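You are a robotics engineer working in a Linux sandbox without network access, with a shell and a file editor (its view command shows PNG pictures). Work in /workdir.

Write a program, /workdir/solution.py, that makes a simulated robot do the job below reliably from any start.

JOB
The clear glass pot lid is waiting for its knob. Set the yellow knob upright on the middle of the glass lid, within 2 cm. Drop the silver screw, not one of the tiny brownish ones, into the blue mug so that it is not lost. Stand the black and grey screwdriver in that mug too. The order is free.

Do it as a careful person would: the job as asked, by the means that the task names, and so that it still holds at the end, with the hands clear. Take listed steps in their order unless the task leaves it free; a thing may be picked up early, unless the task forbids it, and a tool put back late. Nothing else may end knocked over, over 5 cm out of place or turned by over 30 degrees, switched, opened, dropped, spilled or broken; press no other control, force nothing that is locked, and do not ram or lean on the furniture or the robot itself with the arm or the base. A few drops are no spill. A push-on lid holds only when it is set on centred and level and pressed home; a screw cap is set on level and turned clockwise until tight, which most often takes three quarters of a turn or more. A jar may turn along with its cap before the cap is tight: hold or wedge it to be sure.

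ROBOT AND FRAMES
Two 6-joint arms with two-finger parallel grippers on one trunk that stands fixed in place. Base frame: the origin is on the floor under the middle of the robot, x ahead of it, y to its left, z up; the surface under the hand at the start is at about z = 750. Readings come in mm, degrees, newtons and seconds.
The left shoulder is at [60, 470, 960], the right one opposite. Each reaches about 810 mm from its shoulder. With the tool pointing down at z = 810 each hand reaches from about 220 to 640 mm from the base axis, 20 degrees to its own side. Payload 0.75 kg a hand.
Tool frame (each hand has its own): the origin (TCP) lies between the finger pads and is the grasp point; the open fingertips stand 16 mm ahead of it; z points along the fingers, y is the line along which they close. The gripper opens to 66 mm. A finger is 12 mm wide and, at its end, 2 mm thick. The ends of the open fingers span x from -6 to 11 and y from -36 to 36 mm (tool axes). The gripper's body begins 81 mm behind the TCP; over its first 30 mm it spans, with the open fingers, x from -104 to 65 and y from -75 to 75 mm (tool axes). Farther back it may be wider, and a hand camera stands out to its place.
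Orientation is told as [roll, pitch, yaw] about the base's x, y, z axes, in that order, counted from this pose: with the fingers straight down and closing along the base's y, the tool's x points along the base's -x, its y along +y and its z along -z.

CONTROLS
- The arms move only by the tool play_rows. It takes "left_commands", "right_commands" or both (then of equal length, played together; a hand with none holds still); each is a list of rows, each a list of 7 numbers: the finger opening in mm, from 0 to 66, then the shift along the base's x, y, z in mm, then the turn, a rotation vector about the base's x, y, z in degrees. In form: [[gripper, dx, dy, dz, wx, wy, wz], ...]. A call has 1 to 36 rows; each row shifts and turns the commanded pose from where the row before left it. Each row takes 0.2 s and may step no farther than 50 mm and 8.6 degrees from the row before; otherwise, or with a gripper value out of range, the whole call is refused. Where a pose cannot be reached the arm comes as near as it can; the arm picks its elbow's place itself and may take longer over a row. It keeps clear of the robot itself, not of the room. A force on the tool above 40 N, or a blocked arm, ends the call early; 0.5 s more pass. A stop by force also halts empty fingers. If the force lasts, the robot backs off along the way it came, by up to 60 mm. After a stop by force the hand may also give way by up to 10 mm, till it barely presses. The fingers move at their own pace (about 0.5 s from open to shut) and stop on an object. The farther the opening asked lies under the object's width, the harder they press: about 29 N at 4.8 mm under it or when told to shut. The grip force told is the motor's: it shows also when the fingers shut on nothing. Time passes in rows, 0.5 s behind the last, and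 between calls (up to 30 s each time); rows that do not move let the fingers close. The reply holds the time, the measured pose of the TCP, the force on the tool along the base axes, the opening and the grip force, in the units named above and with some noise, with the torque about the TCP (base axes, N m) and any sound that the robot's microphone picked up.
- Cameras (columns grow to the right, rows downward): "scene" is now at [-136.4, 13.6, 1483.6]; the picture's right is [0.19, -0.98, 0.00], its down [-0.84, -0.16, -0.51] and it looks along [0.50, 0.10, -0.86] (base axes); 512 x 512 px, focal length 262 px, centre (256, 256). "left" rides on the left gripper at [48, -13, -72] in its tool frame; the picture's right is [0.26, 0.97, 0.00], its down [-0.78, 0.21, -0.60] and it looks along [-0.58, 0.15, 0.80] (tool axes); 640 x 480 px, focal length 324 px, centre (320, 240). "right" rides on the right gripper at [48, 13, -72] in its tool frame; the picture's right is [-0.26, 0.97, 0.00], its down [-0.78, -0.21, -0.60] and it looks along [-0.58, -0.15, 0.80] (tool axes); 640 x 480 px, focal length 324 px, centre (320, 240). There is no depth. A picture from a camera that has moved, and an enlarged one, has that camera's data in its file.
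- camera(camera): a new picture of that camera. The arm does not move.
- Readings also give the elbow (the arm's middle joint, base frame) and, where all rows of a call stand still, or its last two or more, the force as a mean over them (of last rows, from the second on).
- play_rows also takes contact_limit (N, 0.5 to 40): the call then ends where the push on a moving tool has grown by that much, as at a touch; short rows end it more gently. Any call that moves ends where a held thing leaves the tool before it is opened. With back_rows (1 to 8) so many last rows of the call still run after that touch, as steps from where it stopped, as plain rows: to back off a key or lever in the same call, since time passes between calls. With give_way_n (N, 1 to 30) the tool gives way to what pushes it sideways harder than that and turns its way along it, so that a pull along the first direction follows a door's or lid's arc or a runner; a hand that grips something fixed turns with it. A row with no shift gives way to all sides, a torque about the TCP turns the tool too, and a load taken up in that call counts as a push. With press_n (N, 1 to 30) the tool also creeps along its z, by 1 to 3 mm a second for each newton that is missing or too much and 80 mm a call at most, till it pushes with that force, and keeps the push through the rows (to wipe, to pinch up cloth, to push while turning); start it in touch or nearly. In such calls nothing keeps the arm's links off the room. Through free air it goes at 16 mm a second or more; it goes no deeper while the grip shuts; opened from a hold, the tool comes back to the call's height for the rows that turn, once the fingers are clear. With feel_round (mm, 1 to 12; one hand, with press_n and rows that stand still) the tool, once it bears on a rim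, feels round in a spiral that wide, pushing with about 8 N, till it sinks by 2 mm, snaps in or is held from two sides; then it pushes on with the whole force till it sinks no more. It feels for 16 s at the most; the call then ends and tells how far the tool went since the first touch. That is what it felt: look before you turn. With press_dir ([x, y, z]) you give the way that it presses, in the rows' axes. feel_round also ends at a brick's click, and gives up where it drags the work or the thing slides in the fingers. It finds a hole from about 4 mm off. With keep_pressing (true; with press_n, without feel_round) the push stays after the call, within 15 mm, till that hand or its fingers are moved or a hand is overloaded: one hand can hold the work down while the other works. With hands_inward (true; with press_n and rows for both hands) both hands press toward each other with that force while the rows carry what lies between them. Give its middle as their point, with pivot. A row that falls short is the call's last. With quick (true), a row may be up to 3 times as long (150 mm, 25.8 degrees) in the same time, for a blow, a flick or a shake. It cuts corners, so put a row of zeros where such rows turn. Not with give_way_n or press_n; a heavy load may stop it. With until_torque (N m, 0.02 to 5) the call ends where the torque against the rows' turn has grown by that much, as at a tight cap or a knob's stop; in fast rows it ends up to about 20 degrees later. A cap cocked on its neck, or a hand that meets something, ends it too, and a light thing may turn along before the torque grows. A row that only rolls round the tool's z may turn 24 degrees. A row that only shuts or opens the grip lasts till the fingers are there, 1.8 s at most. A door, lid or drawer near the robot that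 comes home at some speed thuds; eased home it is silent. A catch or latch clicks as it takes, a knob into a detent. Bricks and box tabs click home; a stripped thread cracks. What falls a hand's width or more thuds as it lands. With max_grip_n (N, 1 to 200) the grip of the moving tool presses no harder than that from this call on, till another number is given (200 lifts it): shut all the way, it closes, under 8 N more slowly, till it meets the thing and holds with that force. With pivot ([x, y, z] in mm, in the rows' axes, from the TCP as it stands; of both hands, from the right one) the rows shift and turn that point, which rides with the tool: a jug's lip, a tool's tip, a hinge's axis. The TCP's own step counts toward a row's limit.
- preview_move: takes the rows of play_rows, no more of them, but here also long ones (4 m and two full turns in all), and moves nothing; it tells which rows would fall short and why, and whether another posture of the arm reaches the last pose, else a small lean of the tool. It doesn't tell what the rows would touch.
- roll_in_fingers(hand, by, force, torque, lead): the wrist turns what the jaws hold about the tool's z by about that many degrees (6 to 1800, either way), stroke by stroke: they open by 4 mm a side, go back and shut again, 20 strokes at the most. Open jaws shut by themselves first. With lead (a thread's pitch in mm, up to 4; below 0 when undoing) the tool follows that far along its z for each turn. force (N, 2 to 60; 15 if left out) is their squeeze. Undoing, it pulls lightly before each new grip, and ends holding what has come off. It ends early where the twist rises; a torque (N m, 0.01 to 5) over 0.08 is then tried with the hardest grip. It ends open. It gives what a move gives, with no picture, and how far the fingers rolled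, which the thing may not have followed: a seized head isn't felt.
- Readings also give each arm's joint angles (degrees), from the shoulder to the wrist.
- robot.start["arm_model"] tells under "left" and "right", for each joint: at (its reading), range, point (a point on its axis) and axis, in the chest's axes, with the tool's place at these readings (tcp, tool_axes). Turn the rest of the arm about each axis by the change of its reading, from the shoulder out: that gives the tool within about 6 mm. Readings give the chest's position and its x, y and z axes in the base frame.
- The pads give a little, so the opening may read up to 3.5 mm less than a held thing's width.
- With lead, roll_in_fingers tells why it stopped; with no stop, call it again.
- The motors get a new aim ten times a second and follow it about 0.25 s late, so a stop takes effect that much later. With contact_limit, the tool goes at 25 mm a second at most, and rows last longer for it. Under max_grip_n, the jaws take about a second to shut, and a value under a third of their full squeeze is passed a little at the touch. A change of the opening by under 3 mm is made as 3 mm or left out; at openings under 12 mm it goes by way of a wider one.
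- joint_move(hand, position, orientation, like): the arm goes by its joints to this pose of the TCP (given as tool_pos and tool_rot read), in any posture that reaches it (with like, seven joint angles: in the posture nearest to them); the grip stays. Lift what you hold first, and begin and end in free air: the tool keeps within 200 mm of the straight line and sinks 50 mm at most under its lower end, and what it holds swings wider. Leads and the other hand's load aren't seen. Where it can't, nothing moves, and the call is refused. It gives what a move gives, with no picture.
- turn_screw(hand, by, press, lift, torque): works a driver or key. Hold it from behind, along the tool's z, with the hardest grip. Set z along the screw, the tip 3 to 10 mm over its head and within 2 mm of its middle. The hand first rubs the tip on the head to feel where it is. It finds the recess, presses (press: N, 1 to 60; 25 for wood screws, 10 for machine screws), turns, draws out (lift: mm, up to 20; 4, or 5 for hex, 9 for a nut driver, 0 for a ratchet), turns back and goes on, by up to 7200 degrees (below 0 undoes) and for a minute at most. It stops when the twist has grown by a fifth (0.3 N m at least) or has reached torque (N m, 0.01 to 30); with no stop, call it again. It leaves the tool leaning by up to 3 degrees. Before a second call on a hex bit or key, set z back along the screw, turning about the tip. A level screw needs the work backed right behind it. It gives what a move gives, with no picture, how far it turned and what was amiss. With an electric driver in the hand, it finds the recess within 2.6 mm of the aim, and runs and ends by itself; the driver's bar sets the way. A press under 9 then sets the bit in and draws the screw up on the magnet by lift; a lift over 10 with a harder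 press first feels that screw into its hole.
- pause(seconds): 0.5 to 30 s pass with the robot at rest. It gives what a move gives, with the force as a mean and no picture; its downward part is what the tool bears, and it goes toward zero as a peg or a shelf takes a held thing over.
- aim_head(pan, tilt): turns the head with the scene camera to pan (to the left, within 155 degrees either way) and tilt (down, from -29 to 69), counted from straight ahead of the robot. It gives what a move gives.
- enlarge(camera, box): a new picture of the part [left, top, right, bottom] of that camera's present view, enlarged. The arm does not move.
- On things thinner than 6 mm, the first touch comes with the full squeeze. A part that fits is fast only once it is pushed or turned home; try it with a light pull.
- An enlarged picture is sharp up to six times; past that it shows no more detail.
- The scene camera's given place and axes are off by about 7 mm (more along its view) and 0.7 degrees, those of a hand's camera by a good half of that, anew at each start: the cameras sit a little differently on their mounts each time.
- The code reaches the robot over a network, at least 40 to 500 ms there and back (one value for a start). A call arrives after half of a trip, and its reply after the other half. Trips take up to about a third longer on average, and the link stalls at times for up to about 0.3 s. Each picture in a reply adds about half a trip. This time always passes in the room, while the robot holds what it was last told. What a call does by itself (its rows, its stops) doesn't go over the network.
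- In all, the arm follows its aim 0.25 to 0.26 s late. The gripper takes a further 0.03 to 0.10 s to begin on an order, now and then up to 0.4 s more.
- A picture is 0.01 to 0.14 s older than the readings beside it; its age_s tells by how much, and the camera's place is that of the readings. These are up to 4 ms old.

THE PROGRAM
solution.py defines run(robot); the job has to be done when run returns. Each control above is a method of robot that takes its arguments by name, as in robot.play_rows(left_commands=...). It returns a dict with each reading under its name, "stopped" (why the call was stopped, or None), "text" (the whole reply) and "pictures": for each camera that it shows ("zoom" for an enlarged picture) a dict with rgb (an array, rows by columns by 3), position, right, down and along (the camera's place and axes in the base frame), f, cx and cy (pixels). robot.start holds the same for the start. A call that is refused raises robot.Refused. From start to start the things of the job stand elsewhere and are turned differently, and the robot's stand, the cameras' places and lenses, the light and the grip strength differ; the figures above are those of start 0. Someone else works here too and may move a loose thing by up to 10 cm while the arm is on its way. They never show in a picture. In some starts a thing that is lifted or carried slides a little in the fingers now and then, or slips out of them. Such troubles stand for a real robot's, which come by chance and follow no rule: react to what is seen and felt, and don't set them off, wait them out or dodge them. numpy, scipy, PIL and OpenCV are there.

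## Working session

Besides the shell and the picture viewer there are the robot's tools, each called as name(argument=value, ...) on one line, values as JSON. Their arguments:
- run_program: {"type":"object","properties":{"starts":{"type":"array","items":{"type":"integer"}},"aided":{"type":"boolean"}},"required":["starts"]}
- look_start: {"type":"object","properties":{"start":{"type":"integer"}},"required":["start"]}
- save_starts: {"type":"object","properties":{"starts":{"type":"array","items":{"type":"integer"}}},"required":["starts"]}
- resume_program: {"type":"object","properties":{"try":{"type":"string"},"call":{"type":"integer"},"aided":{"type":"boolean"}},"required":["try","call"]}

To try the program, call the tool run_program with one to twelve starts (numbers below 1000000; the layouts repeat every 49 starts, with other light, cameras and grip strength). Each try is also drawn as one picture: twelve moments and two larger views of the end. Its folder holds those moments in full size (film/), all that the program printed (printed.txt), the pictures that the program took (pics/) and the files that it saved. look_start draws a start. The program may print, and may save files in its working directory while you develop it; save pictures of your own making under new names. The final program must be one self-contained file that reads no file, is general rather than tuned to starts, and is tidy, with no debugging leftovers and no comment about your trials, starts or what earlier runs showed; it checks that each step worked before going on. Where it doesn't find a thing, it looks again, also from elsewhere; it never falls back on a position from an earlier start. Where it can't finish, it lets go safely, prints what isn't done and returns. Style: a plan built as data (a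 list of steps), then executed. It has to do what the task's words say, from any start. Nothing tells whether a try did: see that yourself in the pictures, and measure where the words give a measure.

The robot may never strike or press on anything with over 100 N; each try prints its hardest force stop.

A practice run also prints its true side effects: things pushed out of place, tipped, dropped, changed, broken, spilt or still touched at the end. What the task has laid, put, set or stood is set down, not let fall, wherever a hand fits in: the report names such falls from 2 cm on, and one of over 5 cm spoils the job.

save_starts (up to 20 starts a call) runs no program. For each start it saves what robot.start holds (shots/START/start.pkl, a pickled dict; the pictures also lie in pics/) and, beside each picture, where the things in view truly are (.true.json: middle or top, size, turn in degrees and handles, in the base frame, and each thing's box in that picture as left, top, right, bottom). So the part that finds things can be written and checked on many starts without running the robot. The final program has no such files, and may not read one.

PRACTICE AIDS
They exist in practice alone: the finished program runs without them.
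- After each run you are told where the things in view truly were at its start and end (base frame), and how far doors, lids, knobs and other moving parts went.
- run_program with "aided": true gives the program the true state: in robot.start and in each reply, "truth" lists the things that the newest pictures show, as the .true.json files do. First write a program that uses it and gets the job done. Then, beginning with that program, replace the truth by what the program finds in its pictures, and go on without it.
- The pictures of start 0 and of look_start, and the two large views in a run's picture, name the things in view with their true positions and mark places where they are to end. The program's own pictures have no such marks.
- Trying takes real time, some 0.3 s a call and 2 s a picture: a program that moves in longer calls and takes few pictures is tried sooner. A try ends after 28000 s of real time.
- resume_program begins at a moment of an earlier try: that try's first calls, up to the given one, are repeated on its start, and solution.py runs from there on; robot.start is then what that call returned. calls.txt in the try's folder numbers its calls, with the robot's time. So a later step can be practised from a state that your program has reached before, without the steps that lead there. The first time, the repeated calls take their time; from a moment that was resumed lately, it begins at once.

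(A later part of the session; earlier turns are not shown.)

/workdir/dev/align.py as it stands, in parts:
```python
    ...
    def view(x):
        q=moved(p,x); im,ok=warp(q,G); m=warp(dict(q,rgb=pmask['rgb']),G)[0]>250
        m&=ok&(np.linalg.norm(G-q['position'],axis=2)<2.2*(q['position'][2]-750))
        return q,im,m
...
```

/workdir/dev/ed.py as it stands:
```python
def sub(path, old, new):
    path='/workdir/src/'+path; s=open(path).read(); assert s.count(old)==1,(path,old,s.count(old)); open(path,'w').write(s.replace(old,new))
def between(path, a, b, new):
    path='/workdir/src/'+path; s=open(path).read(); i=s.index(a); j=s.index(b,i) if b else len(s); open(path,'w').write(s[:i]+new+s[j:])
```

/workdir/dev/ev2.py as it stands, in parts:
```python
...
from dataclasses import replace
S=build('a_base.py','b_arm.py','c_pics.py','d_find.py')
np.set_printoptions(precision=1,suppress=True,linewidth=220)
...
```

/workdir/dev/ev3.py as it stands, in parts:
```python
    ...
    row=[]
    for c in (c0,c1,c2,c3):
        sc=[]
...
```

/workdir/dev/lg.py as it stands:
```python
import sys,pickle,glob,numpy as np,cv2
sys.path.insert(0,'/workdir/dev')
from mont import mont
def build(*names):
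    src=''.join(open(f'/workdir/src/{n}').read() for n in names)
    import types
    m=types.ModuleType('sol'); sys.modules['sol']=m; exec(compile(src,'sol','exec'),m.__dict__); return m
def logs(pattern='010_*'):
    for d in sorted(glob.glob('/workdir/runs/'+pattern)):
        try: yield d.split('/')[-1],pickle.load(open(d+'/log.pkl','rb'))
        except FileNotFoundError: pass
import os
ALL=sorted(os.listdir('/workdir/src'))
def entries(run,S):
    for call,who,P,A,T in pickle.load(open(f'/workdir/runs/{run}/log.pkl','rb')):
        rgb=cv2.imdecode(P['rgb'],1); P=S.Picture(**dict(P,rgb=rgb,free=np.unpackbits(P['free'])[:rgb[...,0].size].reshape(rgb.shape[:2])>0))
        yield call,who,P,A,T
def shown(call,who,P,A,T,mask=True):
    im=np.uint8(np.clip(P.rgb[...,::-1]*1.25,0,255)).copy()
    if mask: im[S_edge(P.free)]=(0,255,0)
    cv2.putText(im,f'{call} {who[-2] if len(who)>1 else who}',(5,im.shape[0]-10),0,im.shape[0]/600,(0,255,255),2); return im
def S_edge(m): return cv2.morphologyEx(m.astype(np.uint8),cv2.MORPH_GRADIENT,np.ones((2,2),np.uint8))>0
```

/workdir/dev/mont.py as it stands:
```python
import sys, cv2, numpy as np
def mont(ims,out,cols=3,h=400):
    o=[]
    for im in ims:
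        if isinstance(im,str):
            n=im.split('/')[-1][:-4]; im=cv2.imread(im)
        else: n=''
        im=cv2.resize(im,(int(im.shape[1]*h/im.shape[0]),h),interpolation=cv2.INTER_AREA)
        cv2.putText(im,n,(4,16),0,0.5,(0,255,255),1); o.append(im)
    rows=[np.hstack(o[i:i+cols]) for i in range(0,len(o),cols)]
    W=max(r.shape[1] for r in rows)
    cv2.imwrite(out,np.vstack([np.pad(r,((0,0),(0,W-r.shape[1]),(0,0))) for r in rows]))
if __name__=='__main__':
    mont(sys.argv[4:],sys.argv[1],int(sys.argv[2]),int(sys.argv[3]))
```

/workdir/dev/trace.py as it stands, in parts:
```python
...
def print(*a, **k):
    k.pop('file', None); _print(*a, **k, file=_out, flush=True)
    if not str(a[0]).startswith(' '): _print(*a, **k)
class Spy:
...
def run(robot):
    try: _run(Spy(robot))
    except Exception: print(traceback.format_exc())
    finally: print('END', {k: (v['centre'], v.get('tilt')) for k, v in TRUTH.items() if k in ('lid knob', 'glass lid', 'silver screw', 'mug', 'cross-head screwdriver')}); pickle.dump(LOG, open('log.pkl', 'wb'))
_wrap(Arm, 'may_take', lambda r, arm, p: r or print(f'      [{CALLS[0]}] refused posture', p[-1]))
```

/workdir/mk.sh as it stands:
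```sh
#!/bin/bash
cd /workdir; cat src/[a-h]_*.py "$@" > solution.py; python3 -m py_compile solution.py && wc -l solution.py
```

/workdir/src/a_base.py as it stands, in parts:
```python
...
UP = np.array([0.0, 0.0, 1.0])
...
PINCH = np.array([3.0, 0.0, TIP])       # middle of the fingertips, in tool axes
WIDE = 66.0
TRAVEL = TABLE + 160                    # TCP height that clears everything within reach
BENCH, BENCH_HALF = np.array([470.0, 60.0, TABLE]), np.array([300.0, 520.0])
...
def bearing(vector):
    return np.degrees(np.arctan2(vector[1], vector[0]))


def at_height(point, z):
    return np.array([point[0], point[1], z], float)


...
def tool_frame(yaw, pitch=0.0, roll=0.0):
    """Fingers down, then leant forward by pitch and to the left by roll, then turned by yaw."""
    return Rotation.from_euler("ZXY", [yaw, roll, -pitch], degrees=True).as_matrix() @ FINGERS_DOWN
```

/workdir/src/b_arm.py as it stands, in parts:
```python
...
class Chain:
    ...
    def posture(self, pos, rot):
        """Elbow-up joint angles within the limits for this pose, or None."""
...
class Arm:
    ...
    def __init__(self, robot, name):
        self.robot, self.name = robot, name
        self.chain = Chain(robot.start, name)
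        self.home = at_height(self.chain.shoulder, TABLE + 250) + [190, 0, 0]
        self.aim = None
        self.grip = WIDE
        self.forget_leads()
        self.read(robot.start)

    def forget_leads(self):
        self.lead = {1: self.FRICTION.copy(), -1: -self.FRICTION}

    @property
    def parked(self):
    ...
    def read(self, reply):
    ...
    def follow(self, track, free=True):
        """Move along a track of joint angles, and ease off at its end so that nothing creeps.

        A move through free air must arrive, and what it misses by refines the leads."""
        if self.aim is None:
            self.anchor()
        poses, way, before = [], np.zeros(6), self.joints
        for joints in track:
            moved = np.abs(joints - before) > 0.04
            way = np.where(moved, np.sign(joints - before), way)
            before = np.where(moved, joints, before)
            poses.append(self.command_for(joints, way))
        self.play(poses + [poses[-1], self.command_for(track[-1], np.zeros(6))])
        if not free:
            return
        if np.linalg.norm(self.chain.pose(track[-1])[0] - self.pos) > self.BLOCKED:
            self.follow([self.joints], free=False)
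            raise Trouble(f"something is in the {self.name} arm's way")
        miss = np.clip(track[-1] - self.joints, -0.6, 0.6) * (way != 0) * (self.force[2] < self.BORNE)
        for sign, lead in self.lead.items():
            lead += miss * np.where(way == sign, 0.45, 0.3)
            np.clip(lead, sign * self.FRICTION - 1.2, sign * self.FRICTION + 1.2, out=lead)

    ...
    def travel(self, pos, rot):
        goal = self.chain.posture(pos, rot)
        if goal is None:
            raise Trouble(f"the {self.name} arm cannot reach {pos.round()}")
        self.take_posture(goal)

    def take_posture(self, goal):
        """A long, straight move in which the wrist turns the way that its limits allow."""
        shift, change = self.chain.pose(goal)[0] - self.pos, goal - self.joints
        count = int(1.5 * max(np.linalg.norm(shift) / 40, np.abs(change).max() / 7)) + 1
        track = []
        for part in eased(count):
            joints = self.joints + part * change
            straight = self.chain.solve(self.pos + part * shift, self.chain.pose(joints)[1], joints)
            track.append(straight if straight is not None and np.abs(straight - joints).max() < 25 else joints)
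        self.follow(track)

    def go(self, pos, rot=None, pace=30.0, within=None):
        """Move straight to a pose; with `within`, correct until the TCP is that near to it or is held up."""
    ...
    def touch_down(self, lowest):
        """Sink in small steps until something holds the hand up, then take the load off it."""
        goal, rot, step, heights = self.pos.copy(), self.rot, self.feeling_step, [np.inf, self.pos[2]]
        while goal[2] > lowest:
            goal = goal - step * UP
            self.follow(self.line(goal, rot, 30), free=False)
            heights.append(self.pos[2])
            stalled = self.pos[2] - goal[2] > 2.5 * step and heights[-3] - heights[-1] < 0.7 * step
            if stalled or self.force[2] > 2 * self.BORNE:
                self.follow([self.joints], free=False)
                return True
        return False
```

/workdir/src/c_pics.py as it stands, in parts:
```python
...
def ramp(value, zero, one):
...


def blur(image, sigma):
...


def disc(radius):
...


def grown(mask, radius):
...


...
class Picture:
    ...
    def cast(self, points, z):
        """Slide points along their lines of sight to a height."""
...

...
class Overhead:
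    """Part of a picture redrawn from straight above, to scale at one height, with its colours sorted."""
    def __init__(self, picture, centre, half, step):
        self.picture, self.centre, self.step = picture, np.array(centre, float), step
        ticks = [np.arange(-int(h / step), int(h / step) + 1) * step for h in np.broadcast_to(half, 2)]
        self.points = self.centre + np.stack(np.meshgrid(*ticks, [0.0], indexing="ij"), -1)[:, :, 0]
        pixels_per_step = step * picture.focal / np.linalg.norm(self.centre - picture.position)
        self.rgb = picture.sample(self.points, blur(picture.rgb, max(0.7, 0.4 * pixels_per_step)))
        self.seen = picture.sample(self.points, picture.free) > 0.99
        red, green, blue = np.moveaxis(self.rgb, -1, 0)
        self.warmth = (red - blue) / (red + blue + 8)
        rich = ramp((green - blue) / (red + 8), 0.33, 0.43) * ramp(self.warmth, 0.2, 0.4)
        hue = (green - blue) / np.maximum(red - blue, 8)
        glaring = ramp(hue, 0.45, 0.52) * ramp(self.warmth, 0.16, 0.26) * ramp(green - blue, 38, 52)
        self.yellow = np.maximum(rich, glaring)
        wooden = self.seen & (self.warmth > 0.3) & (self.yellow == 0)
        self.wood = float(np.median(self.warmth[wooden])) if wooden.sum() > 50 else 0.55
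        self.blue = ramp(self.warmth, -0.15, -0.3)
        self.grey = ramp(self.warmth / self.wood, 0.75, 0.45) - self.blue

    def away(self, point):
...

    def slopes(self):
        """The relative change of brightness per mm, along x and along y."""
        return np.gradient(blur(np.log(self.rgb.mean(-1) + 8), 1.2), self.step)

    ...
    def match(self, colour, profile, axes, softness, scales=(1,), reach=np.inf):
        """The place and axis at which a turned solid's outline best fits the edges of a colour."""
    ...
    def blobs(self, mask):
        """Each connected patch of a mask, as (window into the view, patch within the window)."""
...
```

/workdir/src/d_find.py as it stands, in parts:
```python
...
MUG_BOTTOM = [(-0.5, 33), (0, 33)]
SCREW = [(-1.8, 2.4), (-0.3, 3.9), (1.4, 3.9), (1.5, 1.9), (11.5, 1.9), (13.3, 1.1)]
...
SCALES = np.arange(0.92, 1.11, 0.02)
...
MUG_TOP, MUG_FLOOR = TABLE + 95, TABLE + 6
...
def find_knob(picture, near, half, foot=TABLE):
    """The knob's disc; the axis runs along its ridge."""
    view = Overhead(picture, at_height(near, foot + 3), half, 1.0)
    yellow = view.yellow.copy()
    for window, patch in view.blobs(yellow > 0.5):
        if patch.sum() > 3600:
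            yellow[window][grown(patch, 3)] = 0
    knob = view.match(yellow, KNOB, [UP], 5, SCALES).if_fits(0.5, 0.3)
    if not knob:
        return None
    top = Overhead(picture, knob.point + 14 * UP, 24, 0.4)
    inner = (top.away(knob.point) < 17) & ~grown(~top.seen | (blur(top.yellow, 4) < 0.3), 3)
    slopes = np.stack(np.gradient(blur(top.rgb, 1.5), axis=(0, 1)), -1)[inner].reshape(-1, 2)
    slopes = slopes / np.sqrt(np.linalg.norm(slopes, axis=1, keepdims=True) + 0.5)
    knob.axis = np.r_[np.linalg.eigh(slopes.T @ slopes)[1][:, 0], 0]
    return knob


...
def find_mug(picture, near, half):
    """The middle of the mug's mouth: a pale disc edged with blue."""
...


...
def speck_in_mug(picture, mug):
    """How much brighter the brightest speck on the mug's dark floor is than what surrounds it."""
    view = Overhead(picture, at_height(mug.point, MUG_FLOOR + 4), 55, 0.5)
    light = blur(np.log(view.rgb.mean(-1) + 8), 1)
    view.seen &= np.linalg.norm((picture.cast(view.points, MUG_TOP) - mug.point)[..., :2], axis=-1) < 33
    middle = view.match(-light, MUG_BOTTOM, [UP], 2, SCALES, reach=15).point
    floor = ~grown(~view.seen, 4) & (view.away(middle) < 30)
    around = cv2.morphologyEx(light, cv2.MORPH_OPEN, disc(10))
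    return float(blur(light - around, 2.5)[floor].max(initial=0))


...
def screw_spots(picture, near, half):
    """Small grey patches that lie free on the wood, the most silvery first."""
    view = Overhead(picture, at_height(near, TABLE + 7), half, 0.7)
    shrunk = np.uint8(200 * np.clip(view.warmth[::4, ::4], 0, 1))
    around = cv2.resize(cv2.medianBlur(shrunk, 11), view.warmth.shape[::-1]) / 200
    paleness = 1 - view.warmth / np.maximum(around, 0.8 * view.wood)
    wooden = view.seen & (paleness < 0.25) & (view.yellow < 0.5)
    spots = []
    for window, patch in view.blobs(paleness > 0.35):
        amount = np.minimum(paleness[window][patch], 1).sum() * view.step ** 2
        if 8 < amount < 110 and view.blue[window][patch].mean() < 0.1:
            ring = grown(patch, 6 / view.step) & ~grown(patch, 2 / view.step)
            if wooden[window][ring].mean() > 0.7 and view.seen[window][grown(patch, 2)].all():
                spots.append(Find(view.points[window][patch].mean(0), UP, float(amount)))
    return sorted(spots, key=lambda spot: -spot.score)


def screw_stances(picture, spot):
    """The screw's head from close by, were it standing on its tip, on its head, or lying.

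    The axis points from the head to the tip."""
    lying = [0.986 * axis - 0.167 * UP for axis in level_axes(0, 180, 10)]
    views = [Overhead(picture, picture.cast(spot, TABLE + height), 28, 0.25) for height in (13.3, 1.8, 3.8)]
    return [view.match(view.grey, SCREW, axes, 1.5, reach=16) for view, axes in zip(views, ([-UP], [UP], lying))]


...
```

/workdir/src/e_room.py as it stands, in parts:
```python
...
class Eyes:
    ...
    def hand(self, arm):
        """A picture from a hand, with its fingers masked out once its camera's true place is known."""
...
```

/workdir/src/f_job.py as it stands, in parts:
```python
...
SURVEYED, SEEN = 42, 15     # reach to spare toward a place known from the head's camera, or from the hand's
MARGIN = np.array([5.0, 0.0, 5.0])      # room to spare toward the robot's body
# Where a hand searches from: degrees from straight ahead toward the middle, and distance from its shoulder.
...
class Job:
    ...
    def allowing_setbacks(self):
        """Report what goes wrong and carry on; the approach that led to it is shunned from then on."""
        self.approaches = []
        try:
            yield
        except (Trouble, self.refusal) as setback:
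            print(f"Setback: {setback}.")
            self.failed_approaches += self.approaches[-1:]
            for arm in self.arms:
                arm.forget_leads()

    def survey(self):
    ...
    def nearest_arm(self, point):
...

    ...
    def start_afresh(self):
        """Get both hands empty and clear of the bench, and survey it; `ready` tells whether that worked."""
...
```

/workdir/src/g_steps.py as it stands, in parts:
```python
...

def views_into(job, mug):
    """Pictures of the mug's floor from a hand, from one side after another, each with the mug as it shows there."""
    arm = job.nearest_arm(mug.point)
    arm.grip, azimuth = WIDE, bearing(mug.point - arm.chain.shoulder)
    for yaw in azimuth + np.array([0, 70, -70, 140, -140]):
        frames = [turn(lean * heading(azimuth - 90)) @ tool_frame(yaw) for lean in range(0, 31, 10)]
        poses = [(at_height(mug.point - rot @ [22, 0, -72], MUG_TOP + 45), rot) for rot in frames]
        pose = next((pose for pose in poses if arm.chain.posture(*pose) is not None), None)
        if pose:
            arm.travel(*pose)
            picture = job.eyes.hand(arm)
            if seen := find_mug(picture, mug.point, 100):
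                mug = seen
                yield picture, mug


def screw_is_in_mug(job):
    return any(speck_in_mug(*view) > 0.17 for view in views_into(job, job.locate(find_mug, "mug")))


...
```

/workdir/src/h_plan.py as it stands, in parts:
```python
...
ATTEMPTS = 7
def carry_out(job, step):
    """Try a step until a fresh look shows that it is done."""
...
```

```bash
cd /workdir && cat > /tmp/t1.py <<'E'
import sys; sys.path.insert(0,'/workdir/dev')
from lg import *
S=build(*ALL)
np.set_printoptions(precision=2,suppress=True)
ims=[]
for run,calls in (('021_start15',(28,32,35,37)),('021_start28',(34,37))):
  for call,who,P,A,T in entries(run,S):
    if call in calls:
        v=S.Overhead(P,S.at_height(T['lid knob']['centre'],753),80,1.0)
        print([int(p.sum()) for w,p in v.blobs(v.yellow>0.5)])
        r,g,b=np.moveaxis(v.rgb,-1,0); hue=(g-b)/np.maximum(r-b,8)
        o=(v.away(v.centre)>38)&(v.yellow>0.5)
        if o.any(): print(np.percentile(hue[o],[10,50,90]),np.percentile((g-b)[o],[10,50,90]),np.percentile(hue[v.away(v.centre)<18],[2,50]))
        ims+=[np.uint8(v.rgb[...,::-1]),np.uint8(np.dstack([v.yellow*255]*3))]
mont(ims,'/workdir/view/a.png',6,250)
E
python3 /tmp/t1.py
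```

```text
[1963, 1]
[19, 1, 2, 1, 23, 13, 26, 1, 1, 12, 1, 1, 3, 1, 1, 3, 2, 3, 1, 2, 1, 12, 3, 2, 2369, 3, 1, 2, 2, 2, 5, 1, 1, 3]
[0.46 0.46 0.47] [31.82 33.29 35.16] [0.53 0.62]
[2836, 1, 1, 1, 1, 2, 14, 6, 2, 1, 5, 3, 5, 9, 1, 2, 1, 2, 1, 4, 1, 3, 1, 9, 1, 1, 5, 11, 1, 1, 3, 2, 2, 2, 1, 25, 10, 1, 18, 12, 4, 7, 1, 1, 1, 7, 1, 1, 1, 7, 1, 1]
[0.45 0.46 0.47] [31.43 33.63 36.12] [0.54 0.61]
[3678, 1, 1, 1, 1, 4, 2, 1, 27, 13, 4, 3, 1, 1, 1, 1, 9, 2, 2, 1, 3, 2, 2, 1, 1, 1, 2, 2, 13, 3, 1, 4, 2, 1, 3, 2, 1]
[0.45 0.46 0.47] [31.62 34.45 37.75] [0.54 0.61]
[3, 3, 2423]
[0.49 0.49 0.49] [30.86 31.22 31.94] [0.59 0.63]
[1, 2, 3, 6, 2, 4, 2, 2495, 1, 1, 1, 1, 1, 3, 1]
[0.47 0.48 0.5 ] [28.64 32.52 39.18] [0.58 0.63]
```

View /workdir/view/a.png

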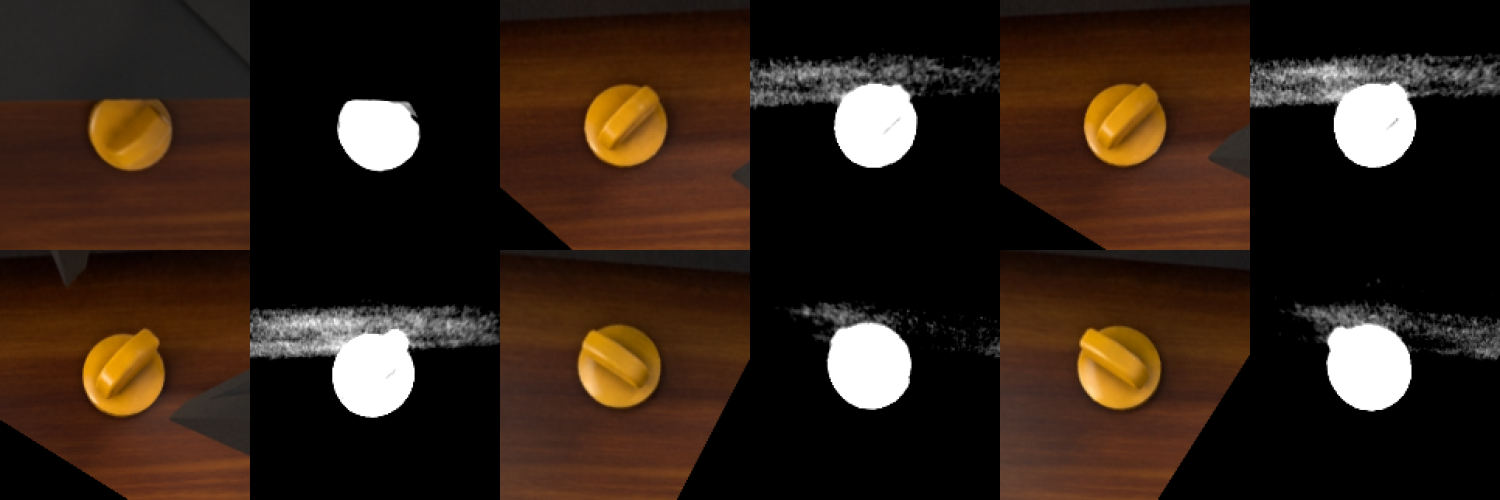

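```bash
cd /workdir && python3 - <<'E'
import sys; sys.path.insert(0,'dev')
from ed import *
sub('c_pics.py','''0.33, 0.43) * ramp(self.warmth, 0.2, 0.4)
''','''0.33, 0.43) * ramp(self.warmth, 0.2, 0.4) * ramp(green - blue, 20, 45)
''')
sub('d_find.py','''view.blobs(yellow > 0.5):
        if patch.sum() > 3600:
            yellow[window][grown(patch, 3)] = 0''','''view.blobs(yellow > 0.7):
        if patch.sum() > 3800:
            yellow[window][grown(patch, 4)] = 0''')
sub('c_pics.py','''    def slopes(self):''','''    def around(self, values, size):
        """The median of values from 0 to 1 over a square of this size about each point."""
        coarse = np.uint8(255 * np.clip(values[::4, ::4], 0, 1))
        return cv2.resize(cv2.medianBlur(coarse, int(size / self.step / 8) * 2 + 1), values.shape[::-1]) / 255

    def slopes(self):''')
sub('d_find.py','''    shrunk = np.uint8(200 * np.clip(view.warmth[::4, ::4], 0, 1))
    around = cv2.resize(cv2.medianBlur(shrunk, 11), view.warmth.shape[::-1]) / 200
    paleness = 1 - view.warmth / np.maximum(around, 0.8 * view.wood)
''','''    paleness = 1 - view.warmth / np.maximum(view.around(view.warmth, 30), 0.8 * view.wood)
''')
sub('d_find.py','''def screw_stances(picture, spot):''','''def silvery(view):
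    """What is paler than the wood next to it or, where glare pales the wood too, lighter or darker."""
    light, wood = (view.rgb.mean(-1) + 8) / 263, view.around(view.warmth, 21)
    contrast = np.abs(np.log(light / np.maximum(view.around(light, 21), 0.01)))
    pale = ramp(view.warmth / np.maximum(wood, 0.15), 0.8, 0.5)
    return np.maximum(pale, ramp(contrast, 0.2, 0.5) * ramp(wood, 0.35, 0.2)) * (1 - view.blue)


def screw_stances(picture, spot):''')
sub('d_find.py','''    return [view.match(view.grey, SCREW, axes, 1.5, reach=16) for view, axes in zip(views, ([-UP], [UP], lying))]''','''    return [view.match(silvery(view), SCREW, axes, 1.5, reach=16) for view, axes in zip(views, ([-UP], [UP], lying))]''')
sub('d_find.py','''    light = blur(np.log(view.rgb.mean(-1) + 8), 1)
    view.seen &= np.linalg.norm((picture.cast(view.points, MUG_TOP) - mug.point)[..., :2], axis=-1) < 33
    middle = view.match(-light, MUG_BOTTOM, [UP], 2, SCALES, reach=15).point
    floor = ~grown(~view.seen, 4) & (view.away(middle) < 30)
    around = cv2.morphologyEx(light, cv2.MORPH_OPEN, disc(10))
    return float(blur(light - around, 2.5)[floor].max(initial=0))
''','''    light = blur(np.log(view.rgb.mean(-1) + 8), 1)
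    view.seen &= np.linalg.norm((picture.cast(view.points, MUG_TOP) - mug.point)[..., :2], axis=-1) < 33
    middle = view.match(-light, MUG_BOTTOM, [UP], 2, SCALES, reach=15).point
    floor = ~grown(~view.seen, 4) & (view.away(middle) < 30)
    around = cv2.dilate(cv2.erode(np.where(floor, light, light.max()), disc(10)), disc(10))
    return float(blur((light - around) * floor, 2.5).max())
''')
between('g_steps.py','def views_into','def screw_is_in_mug','''def views_into(job, mug):
    """Pictures of the mug's floor from a hand, from one side after another, each with the mug as it shows there."""
    arm = job.nearest_arm(mug.point)
    arm.grip, azimuth = WIDE, bearing(mug.point - arm.chain.shoulder)
    for yaw in azimuth + np.array([0, 70, 140, -70, -140]):
        frames = [tool_frame(yaw, pitch) for pitch in (-15, -25, -35)]
        poses = [(at_height(mug.point - rot @ CAMERA, MUG_TOP + 50), rot) for rot in frames]
        pose = next((pose for pose in poses if arm.chain.posture(*pose) is not None), None)
        if pose:
            arm.travel(*pose)
            picture = job.eyes.hand(arm)
            if seen := find_mug(picture, mug.point, 100):
                mug = seen
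                yield picture, mug


''')
sub('a_base.py','WIDE = 66.0\n','CAMERA = np.array([48.0, 0.0, -72.0])   # about where the hand\'s camera sits, in tool axes\nWIDE = 66.0\n')
sub('f_job.py','''            for arm in self.arms:
                arm.forget_leads()
''','')
sub('f_job.py','MARGIN = np.array([5.0, 0.0, 5.0])      #','MARGIN = np.array([10.0, 0.0, 5.0])     #')
sub('b_arm.py','''        self.grip = WIDE
        self.forget_leads()
        self.read(robot.start)

    def forget_leads(self):
        self.lead = {1: self.FRICTION.copy(), -1: -self.FRICTION}
''','''        self.grip = WIDE
        self.forget_leads()
        self.read(robot.start)

    def forget_leads(self):
        """Go back to the plain leads; refined ones hold only near the posture where they were learnt."""
        self.lead = {1: self.FRICTION.copy(), -1: -self.FRICTION}
''')
sub('b_arm.py','sign * self.FRICTION - 1.2, sign * self.FRICTION + 1.2','sign * self.FRICTION - 0.7, sign * self.FRICTION + 0.7')
sub('b_arm.py','''else joints)
        self.follow(track)
''','''else joints)
        self.forget_leads()
        self.follow(track)
''')
sub('b_arm.py','> 2.5 * step and heights[-3] - heights[-1] < 0.7 * step','> 2.8 * step and heights[-3] - heights[-1] < 0.45 * step')
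E
sed -i 's/for c in (c0,c1,c2,c3):/for c in (c0,S.silvery):/' dev/ev3.py; python3 dev/ev3.py | tail -12;  python3 /tmp/t2.py 016 017 018 021; python3 /tmp/t4.py 021 | grep knob
```

```text
018_start6 94 2 893 [0.32 0.06 0.54 0.18]
018_start6 96 2 846 [0.3  0.08 0.55 0.24]
018_start6 98 2 805 [0.32 0.15 0.5  0.34]
018_start6 101 2 785 [0.31 0.15 0.5  0.32]
018_start6 103 2 772 [0.31 0.19 0.41 0.26]
021_start14 123 2 776 [ 0. -0.  0.  0.]
021_start32 101 0 773 [0.32 0.05 0.65 0.21]
021_start9 88 0 894 [ 0.8  -0.04  0.84 -0.04]
0 850 64 min [ 0.59 -0.04  0.58 -0.04] mean [0.81 0.23 0.81 0.24]
0 0 92 min [ 0.32 -0.09  0.43 -0.02] mean [0.81 0.3  0.83 0.32]
2 850 28 min [0.28 0.05 0.5  0.01] mean [0.76 0.3  0.78 0.29]
2 0 37 min [ 0. -0.  0.  0.] mean [0.73 0.33 0.76 0.35]
   knob [0.84, 0.87, 0.78]
   knob [0.9, 0.9, 0.81, 0.95, 0.97, 0.97]
   knob [0.95, 0.92, 0.56, 0.95, 0.92, 0.88]
   knob [0.94, 0.88, 0.52, 0.9, 0.88, 0.84]
   knob [0.93, 0.93, 0.92]
   knob [0.98, 1.0, 0.99]
```

View /workdir/view/a.png

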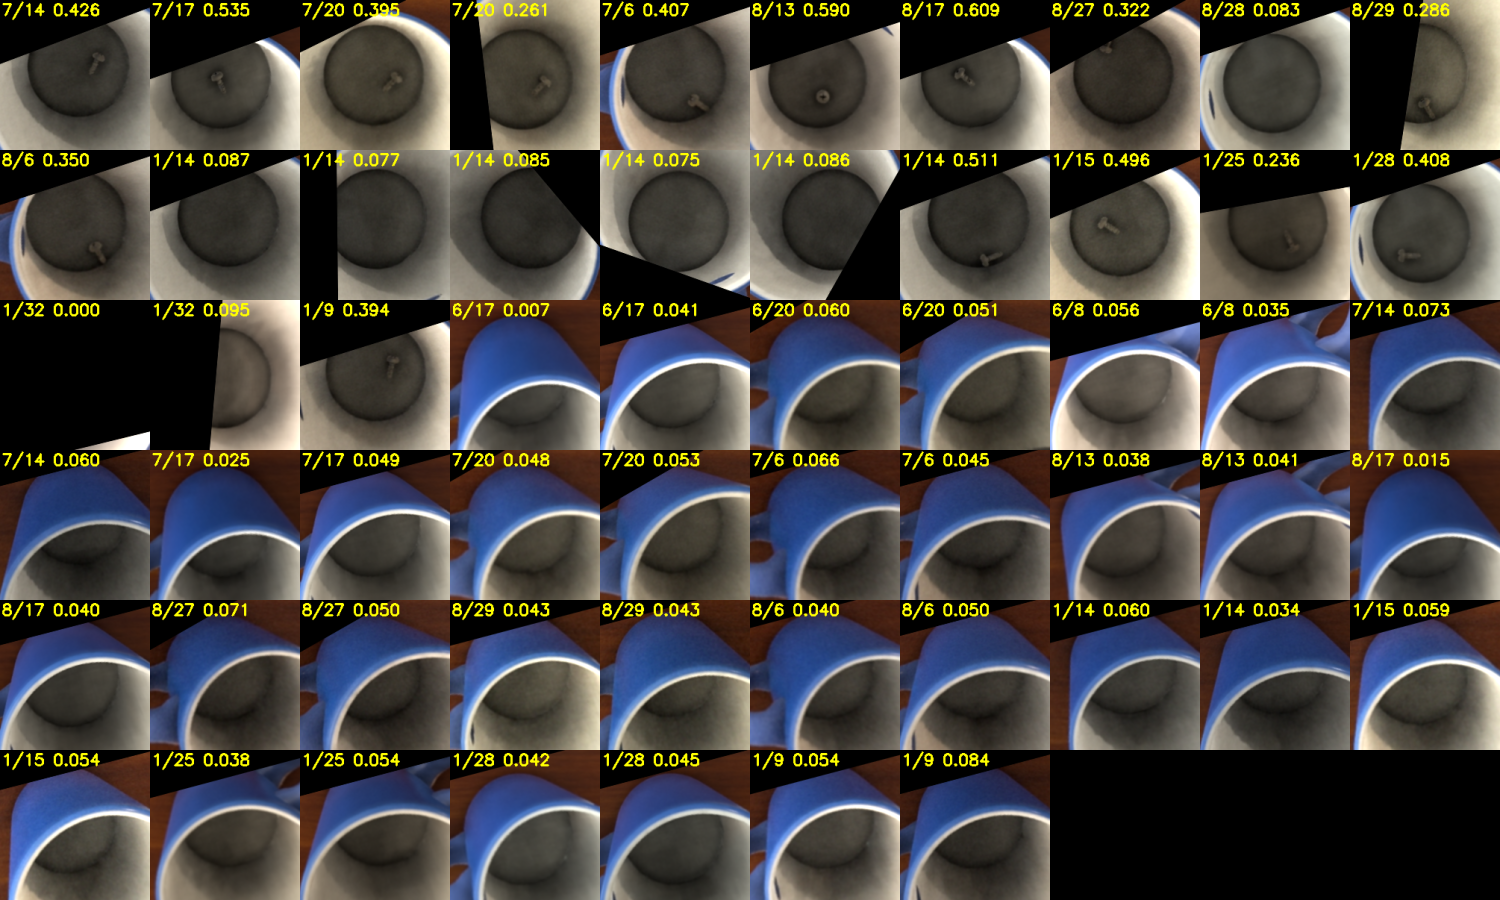

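```bash
cd /workdir && python3 - <<'E'
import sys; sys.path.insert(0,'dev')
from ed import *
between('h_plan.py','def carry_out','def run','''def carry_out(job, step):
    """Try a step until a fresh look shows that it is done."""
    picked = done = False
    for _ in range(ATTEMPTS):
        if done or not job.ready:
            break
        with job.allowing_setbacks():
            step.pick(job)
            picked = True
            step.place(job)
        job.start_afresh()
        with job.allowing_setbacks():
            done = picked and job.ready and step.is_done(job)
        if job.ready and not all(arm.parked for arm in job.arms):
            job.start_afresh()
    return done


''')
E
sed -i "s/finally: print('END'/finally: print(' END'/; s/if not str(a\[0\]).startswith(' '): _print/if not str(a[0]).startswith((' ','Done')): _print/" dev/trace.py
cat > dev/sum.py <<'E'
import sys,glob,re,numpy as np
for d in sorted(glob.glob(f'/workdir/runs/{sys.argv[1]}_*')):
    t=open(d+'/trace.txt').read(); E=eval(t[t.rindex('END')+4:])
    fd=lambda a,b: round(float(np.hypot(*(np.subtract(E[a][0],E[b][0])[:2])))) if a in E and b in E else None
    z=lambda a: E.get(a,[[0,0,0]])[0][2]
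    ok=fd('lid knob','glass lid')<18 and z('lid knob')>778 and E['lid knob'][1]<15 and (fd('silver screw','mug') or 0)<48 and z('silver screw')<775 and z('cross-head screwdriver')>850
    print(d.split('_')[-1],'OK ' if ok else 'BAD','knob',fd('lid knob','glass lid'),'screw',fd('silver screw','mug'),'driver',z('cross-head screwdriver'),E['cross-head screwdriver'][1],'done',t.count('Done:'),'miss',t.count('MISS'),'speck',re.findall(r'speck ([\d.]+)',t),'touch',[round(float(x)) for x in re.findall(r'touch \w+ \[.*? ([\d.]+) *\] z',t)])
E
./mk.sh dev/trace.py
```

```text
1391 solution.py
```

run_program(starts=[32,14,5,20,30,26,10,1], aided=true)

```text
start 32: the program ran to its end; ended at 572 s after 336 calls; force stops 0; side effects: none; picture: runs/022_start32/film.png
truly, at the start (base frame, mm): lid knob middle [337.0, 410.0, 762.0], turned 45.0 degrees; glass lid middle [450.0, 230.0, 761.0], turned 112.0 degrees; mug middle [592.0, -198.0, 797.0], turned -26.0 degrees; cross-head screwdriver middle [400.0, -102.0, 762.0], turned 0.0 degrees; round base cover middle [691.0, -8.0, 848.0], turned -90.0 degrees; electric pot middle [660.0, -9.0, 802.0], turned -90.0 degrees
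truly, at the end (base frame, mm): lid knob middle [455.0, 223.0, 783.0], turned -36.0 degrees; glass lid middle [450.0, 230.0, 761.0], turned 112.0 degrees; silver screw middle [587.0, -189.0, 760.0], turned -23.0 degrees; mug middle [592.0, -198.0, 797.0], turned -26.0 degrees; cross-head screwdriver middle [573.0, -189.0, 869.0], turned -7.0 degrees; power bank middle [566.0, 580.0, 762.0], turned -85.0 degrees
truly, parts that move: power bank button slides from 0 (shut) to 1 (open) mm: -0 at the start, -0 to -0 on the way, -0 at the end; pen button slides from 0 (shut) to 5 (open) mm: -0 at the start, -0 to -0 on the way, -0 at the end; lid latch turns from 0 (shut) to 60 (open) degrees: -0 at the start, -0 to -0 on the way, -0 at the end; rice cooker lid turns from 0 (shut) to 93 (open) degrees: -0 at the start, -0 to -0 on the way, -0 at the end; cook lever slides from 0 (shut) to 12 (open) mm: -0 at the start, -0 to -0 on the way, -0 at the end; pot switch turns from -12 (shut) to 12 (open) degrees: -12 at the start, -12 to -12 on the way, -12 at the end
Setback: the knob is not where it was.
Setback: the screw is not where it was.
Setback: the screw is not where it was.
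Setback: the right arm was stopped: stopped in row 7 (right hand): the held thing left the tool; the commanded pose is now the measured one.
Setback: the load slipped out of the fingers.

start 14: the program ran to its end; ended at 420 s after 273 calls; force stops 0; side effects: none; picture: runs/022_start14/film.png
truly, at the start (base frame, mm): lid knob middle [217.0, 359.0, 762.0], turned -51.0 degrees; glass lid middle [518.0, 210.0, 761.0], turned 160.0 degrees; silver screw middle [392.0, 150.0, 757.0], turned -14.0 degrees; mug middle [443.0, -189.0, 797.0], turned 25.0 degrees; cross-head screwdriver middle [300.0, -102.0, 762.0], turned 0.0 degrees; round base cover middle [591.0, -8.0, 848.0], turned -90.0 degrees; electric pot middle [560.0, -9.0, 802.0], turned -90.0 degrees; pot switch middle [620.0, 73.0, 826.0], turned to -12.0 degrees (shut -12.0, open 12.0)
truly, at the end (base frame, mm): lid knob middle [515.0, 212.0, 783.0], turned 153.0 degrees; glass lid middle [518.0, 210.0, 761.0], turned 160.0 degrees; silver screw middle [413.0, -210.0, 760.0], turned -54.0 degrees; mug middle [443.0, -189.0, 797.0], turned 25.0 degrees; cross-head screwdriver middle [432.0, -166.0, 867.0], turned -5.0 degrees; power bank middle [466.0, 579.0, 762.0], turned -85.0 degrees; microfibre cloth middle [546.0, -430.0, 772.0], its own corners [[576.0, -342.0, 753.0], [658.0, -510.0, 757.0], [516.0, -511.0, 759.0], [488.0, -350.0, 753.0]], 38% lying open; click pen middle [572.0, 480.0, 758.0], turned -104.0 degrees
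truly, parts that move: pot switch turns from -12 (shut) to 12 (open) degrees: -12 at the start, -12 to -12 on the way, -12 at the end; power bank button slides from 0 (shut) to 1 (open) mm: -0 at the start, -0 to -0 on the way, -0 at the end; pen button slides from 0 (shut) to 5 (open) mm: -0 at the start, -0 to -0 on the way, -0 at the end; lid latch turns from 0 (shut) to 60 (open) degrees: -0 at the start, -0 to -0 on the way, -0 at the end; cook lever slides from 0 (shut) to 12 (open) mm: -0 at the start, -0 to -0 on the way, -0 at the end; rice cooker lid turns from 0 (shut) to 93 (open) degrees: -0 at the start, -0 to -0 on the way, -0 at the end
Setback: the knob is not where it was.

start 5: the program ran to its end; ended at 310 s after 189 calls; force stops 0; side effects: none; picture: runs/022_start5/film.png
truly, at the start (base frame, mm): lid knob middle [462.0, 374.0, 762.0], turned -34.0 degrees; glass lid middle [433.0, 156.0, 761.0], turned -95.0 degrees; silver screw middle [375.0, -17.0, 757.0], turned 55.0 degrees; mug middle [448.0, -236.0, 797.0], turned -12.0 degrees; cross-head screwdriver middle [350.0, -152.0, 762.0], turned 0.0 degrees; round base cover middle [641.0, -58.0, 848.0], turned -90.0 degrees; black screw middle [641.0, -58.0, 844.0], turned -90.0 degrees; electric pot middle [610.0, -59.0, 802.0], turned -90.0 degrees; pot switch middle [670.0, 23.0, 826.0], turned to -12.0 degrees (shut -12.0, open 12.0)
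truly, at the end (base frame, mm): lid knob middle [441.0, 152.0, 783.0], turned -50.0 degrees; glass lid middle [433.0, 156.0, 761.0], turned -95.0 degrees; silver screw middle [424.0, -238.0, 760.0], turned -27.0 degrees; mug middle [448.0, -236.0, 797.0], turned -12.0 degrees; cross-head screwdriver middle [448.0, -206.0, 869.0], turned -23.0 degrees; power bank middle [516.0, 529.0, 762.0], turned -85.0 degrees; microfibre cloth middle [596.0, -480.0, 772.0], its own corners [[626.0, -392.0, 753.0], [708.0, -560.0, 757.0], [566.0, -561.0, 759.0], [538.0, -400.0, 753.0]], 38% lying open; click pen middle [622.0, 430.0, 758.0], turned -104.0 degrees
truly, parts that move: pot switch turns from -12 (shut) to 12 (open) degrees: -12 at the start, -12 to -12 on the way, -12 at the end; power bank button slides from 0 (shut) to 1 (open) mm: -0 at the start, -0 to -0 on the way, -0 at the end; pen button slides from 0 (shut) to 5 (open) mm: -0 at the start, -0 to -0 on the way, -0 at the end; lid latch turns from 0 (shut) to 60 (open) degrees: -0 at the start, -0 to -0 on the way, -0 at the end

start 20: the program ran to its end; ended at 243 s after 183 calls; force stops 0; side effects: none; picture: runs/022_start20/film.png
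truly, at the start (base frame, mm): lid knob middle [380.0, 315.0, 762.0], turned 164.0 degrees; glass lid middle [528.0, 125.0, 761.0], turned -179.0 degrees; silver screw middle [397.0, -82.0, 757.0], turned -99.0 degrees; mug middle [460.0, -158.0, 797.0], turned -90.0 degrees; cross-head screwdriver middle [350.0, -152.0, 762.0], turned 0.0 degrees; round base cover middle [641.0, -58.0, 848.0], turned -90.0 degrees; pot switch middle [670.0, 23.0, 826.0], turned to -12.0 degrees (shut -12.0, open 12.0); electric pot middle [610.0, -59.0, 802.0], turned -90.0 degrees
truly, at the end (base frame, mm): lid knob middle [537.0, 121.0, 783.0], turned 149.0 degrees; glass lid middle [528.0, 125.0, 761.0], turned -179.0 degrees; mug middle [460.0, -158.0, 797.0], turned -90.0 degrees; cross-head screwdriver middle [490.0, -141.0, 863.0], turned 9.0 degrees; power bank middle [516.0, 530.0, 762.0], turned -85.0 degrees; microfibre cloth middle [596.0, -480.0, 772.0], its own corners [[626.0, -392.0, 753.0], [708.0, -560.0, 757.0], [566.0, -560.0, 759.0], [538.0, -400.0, 753.0]], 38% lying open; click pen middle [622.0, 430.0, 758.0], turned -104.0 degrees
truly, parts that move: pot switch turns from -12 (shut) to 12 (open) degrees: -12 at the start, -12 to -12 on the way, -12 at the end; power bank button slides from 0 (shut) to 1 (open) mm: -0 at the start, -0 to -0 on the way, -0 at the end; cook lever slides from 0 (shut) to 12 (open) mm: -0 at the start, -0 to -0 on the way, -0 at the end; lid latch turns from 0 (shut) to 60 (open) degrees: -0 at the start, -0 to -0 on the way, -0 at the end

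start 30: the program ran to its end; ended at 382 s after 258 calls; force stops 0; side effects: none; picture: runs/022_start30/film.png
truly, at the start (base frame, mm): lid knob middle [376.0, 353.0, 762.0], turned -36.0 degrees; glass lid middle [589.0, 210.0, 761.0], turned 116.0 degrees; silver screw middle [443.0, 181.0, 757.0], turned 58.0 degrees; mug middle [585.0, -227.0, 797.0], turned -65.0 degrees; cross-head screwdriver middle [400.0, -152.0, 762.0], turned 0.0 degrees; round base cover middle [691.0, -58.0, 848.0], turned -90.0 degrees; electric pot middle [660.0, -59.0, 802.0], turned -90.0 degrees
truly, at the end (base frame, mm): lid knob middle [595.0, 207.0, 783.0], turned -32.0 degrees; glass lid middle [589.0, 210.0, 761.0], turned 116.0 degrees; silver screw middle [583.0, -218.0, 760.0], turned -53.0 degrees; mug middle [585.0, -227.0, 797.0], turned -64.0 degrees; cross-head screwdriver middle [602.0, -193.0, 864.0], turned -60.0 degrees; power bank middle [566.0, 530.0, 762.0], turned -85.0 degrees
truly, parts that move: power bank button slides from 0 (shut) to 1 (open) mm: -0 at the start, -0 to -0 on the way, -0 at the end; pen button slides from 0 (shut) to 5 (open) mm: -0 at the start, -0 to -0 on the way, -0 at the end; pot switch turns from -12 (shut) to 12 (open) degrees: -12 at the start, -12 to -12 on the way, -12 at the end; lid latch turns from 0 (shut) to 60 (open) degrees: -0 at the start, -0 to -0 on the way, -0 at the end; cook lever slides from 0 (shut) to 12 (open) mm: -0 at the start, -0 to -0 on the way, -0 at the end; rice cooker lid turns from 0 (shut) to 93 (open) degrees: -0 at the start, -0 to -0 on the way, -0 at the end

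start 26: the program ran to its end; ended at 533 s after 426 calls; force stops 0; side effects: knob screw is still touched; knob screw was dropped, not set down; picture: runs/022_start26/film.png
truly, at the start (base frame, mm): lid knob middle [466.0, 413.0, 762.0], turned 77.0 degrees; glass lid middle [580.0, 229.0, 761.0], turned 1.0 degrees; silver screw middle [504.0, 39.0, 757.0], turned -74.0 degrees; mug middle [484.0, -190.0, 797.0], turned -91.0 degrees; cross-head screwdriver middle [400.0, -102.0, 762.0], turned 0.0 degrees
truly, at the end (base frame, mm): lid knob middle [580.0, 227.0, 783.0], turned 146.0 degrees; glass lid middle [580.0, 229.0, 761.0], turned 1.0 degrees; mug middle [484.0, -190.0, 797.0], turned -91.0 degrees; cross-head screwdriver middle [495.0, -144.0, 868.0], turned -21.0 degrees; power bank middle [566.0, 579.0, 762.0], turned -85.0 degrees
truly, parts that move: power bank button slides from 0 (shut) to 1 (open) mm: -0 at the start, -0 to -0 on the way, -0 at the end; pot switch turns from -12 (shut) to 12 (open) degrees: -12 at the start, -12 to -12 on the way, -12 at the end; cook lever slides from 0 (shut) to 12 (open) mm: -0 at the start, -0 to -0 on the way, -0 at the end; lid latch turns from 0 (shut) to 60 (open) degrees: -0 at the start, -0 to -0 on the way, -0 at the end; pen button slides from 0 (shut) to 5 (open) mm: -0 at the start, -0 to -0 on the way, -0 at the end; rice cooker lid turns from 0 (shut) to 93 (open) degrees: -0 at the start, -0 to -0 on the way, -0 at the end
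Setback: the fingers missed the screw.
Setback: the fingers missed the screw.
Setback: the silver screw is nowhere to be seen.
Setback: the silver screw is nowhere to be seen.
Setback: the screw is not where it was.
Setback: the silver screw is nowhere to be seen.
Setback: the silver screw is nowhere to be seen.
NOT done: the silver screw is in the mug

start 10: the program ran to its end; ended at 358 s after 248 calls; force stops 0; side effects: none; picture: runs/022_start10/film.png
truly, at the start (base frame, mm): lid knob middle [378.0, 448.0, 762.0], turned -180.0 degrees; glass lid middle [593.0, 226.0, 761.0], turned 118.0 degrees; silver screw middle [467.0, 63.0, 757.0], turned 35.0 degrees; mug middle [552.0, -212.0, 797.0], turned -68.0 degrees; cross-head screwdriver middle [350.0, -102.0, 762.0], turned 0.0 degrees; pot switch middle [670.0, 73.0, 826.0], turned to -12.0 degrees (shut -12.0, open 12.0); round base cover middle [641.0, -8.0, 848.0], turned -90.0 degrees; electric pot middle [610.0, -9.0, 802.0], turned -90.0 degrees
truly, at the end (base frame, mm): lid knob middle [599.0, 226.0, 783.0], turned 151.0 degrees; glass lid middle [593.0, 226.0, 761.0], turned 118.0 degrees; silver screw middle [575.0, -203.0, 764.0], turned 22.0 degrees; mug middle [553.0, -209.0, 797.0], turned -71.0 degrees; cross-head screwdriver middle [518.0, -199.0, 865.0], turned -57.0 degrees; power bank middle [516.0, 579.0, 762.0], turned -85.0 degrees; microfibre cloth middle [596.0, -430.0, 772.0], its own corners [[626.0, -342.0, 753.0], [708.0, -510.0, 757.0], [566.0, -511.0, 759.0], [538.0, -350.0, 753.0]], 38% lying open; click pen middle [622.0, 480.0, 758.0], turned -104.0 degrees
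truly, parts that move: pot switch turns from -12 (shut) to 12 (open) degrees: -12 at the start, -12 to -12 on the way, -12 at the end; power bank button slides from 0 (shut) to 1 (open) mm: -0 at the start, -0 to -0 on the way, -0 at the end; pen button slides from 0 (shut) to 5 (open) mm: -0 at the start, -0 to -0 on the way, -0 at the end; lid latch turns from 0 (shut) to 60 (open) degrees: -0 at the start, -0 to -0 on the way, -0 at the end; rice cooker lid turns from 0 (shut) to 93 (open) degrees: -0 at the start, -0 to -0 on the way, -0 at the end; cook lever slides from 0 (shut) to 12 (open) mm: -0 at the start, -0 to -0 on the way, -0 at the end

start 1: the program ran to its end; ended at 312 s after 243 calls; force stops 0; side effects: none; picture: runs/022_start1/film.png
truly, at the start (base frame, mm): lid knob middle [455.0, 317.0, 762.0], turned 137.0 degrees; glass lid middle [584.0, 181.0, 761.0], turned 88.0 degrees; silver screw middle [357.0, 197.0, 757.0], turned 71.0 degrees; mug middle [410.0, -108.0, 797.0], turned -90.0 degrees; cross-head screwdriver middle [300.0, -102.0, 762.0], turned 0.0 degrees; round base cover middle [591.0, -8.0, 848.0], turned -90.0 degrees; black screw middle [591.0, -8.0, 844.0], turned -90.0 degrees; electric pot middle [560.0, -9.0, 802.0], turned -90.0 degrees; lid latch middle [763.0, -159.0, 922.0], turned to -0.0 degrees (shut 0.0, open 60.0)
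truly, at the end (base frame, mm): lid knob middle [589.0, 177.0, 783.0], turned 154.0 degrees; glass lid middle [584.0, 181.0, 761.0], turned 87.0 degrees; silver screw middle [415.0, -84.0, 760.0], turned 97.0 degrees; mug middle [410.0, -108.0, 797.0], turned -90.0 degrees; cross-head screwdriver middle [406.0, -60.0, 866.0], turned 8.0 degrees; power bank middle [466.0, 580.0, 762.0], turned -85.0 degrees; microfibre cloth middle [546.0, -430.0, 772.0], its own corners [[576.0, -342.0, 753.0], [658.0, -510.0, 757.0], [516.0, -510.0, 759.0], [488.0, -350.0, 753.0]], 38% lying open; click pen middle [572.0, 480.0, 758.0], turned -104.0 degrees
truly, parts that move: lid latch turns from 0 (shut) to 60 (open) degrees: -0 at the start, -0 to -0 on the way, -0 at the end; power bank button slides from 0 (shut) to 1 (open) mm: -0 at the start, -0 to -0 on the way, -0 at the end; pen button slides from 0 (shut) to 5 (open) mm: -0 at the start, -0 to -0 on the way, -0 at the end; pot switch turns from -12 (shut) to 12 (open) degrees: -12 at the start, -12 to -12 on the way, -12 at the end; cook lever slides from 0 (shut) to 12 (open) mm: -0 at the start, -0 to -0 on the way, -0 at the end
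```

```bash
cd /workdir && python3 dev/sum.py 022
```

```text
start1 OK  knob 6 screw 25 driver 866.0 160 done 3 miss 0 speck ['0.283'] touch [772, 796, 765, 765, 767, 771, 910]
start10 OK  knob 6 screw 23 driver 865.0 158 done 3 miss 1 speck ['0.266'] touch [774, 798, 768, 769, 767, 764, 917]
start14 OK  knob 4 screw 37 driver 867.0 161 done 3 miss 0 speck ['0.459'] touch [772, 808, 766, 771, 769, 769, 915]
start20 OK  knob 10 screw 24 driver 863.0 155 done 3 miss 0 speck ['0.253'] touch [773, 807, 774, 768, 920]
start26 BAD knob 2 screw 407 driver 868.0 163 done 2 miss 1 speck [] touch [774, 799, 776, 772, 767, 908]
start30 OK  knob 7 screw 9 driver 864.0 157 done 3 miss 0 speck ['0.315'] touch [776, 800, 767, 766, 766, 768, 900]
start32 OK  knob 9 screw 10 driver 869.0 180 done 3 miss 0 speck ['0.352'] touch [773, 798, 770, 771, 765, 769, 771, 902]
start5 OK  knob 9 screw 24 driver 869.0 162 done 3 miss 1 speck ['0.462'] touch [774, 797, 770, 769, 910]
```

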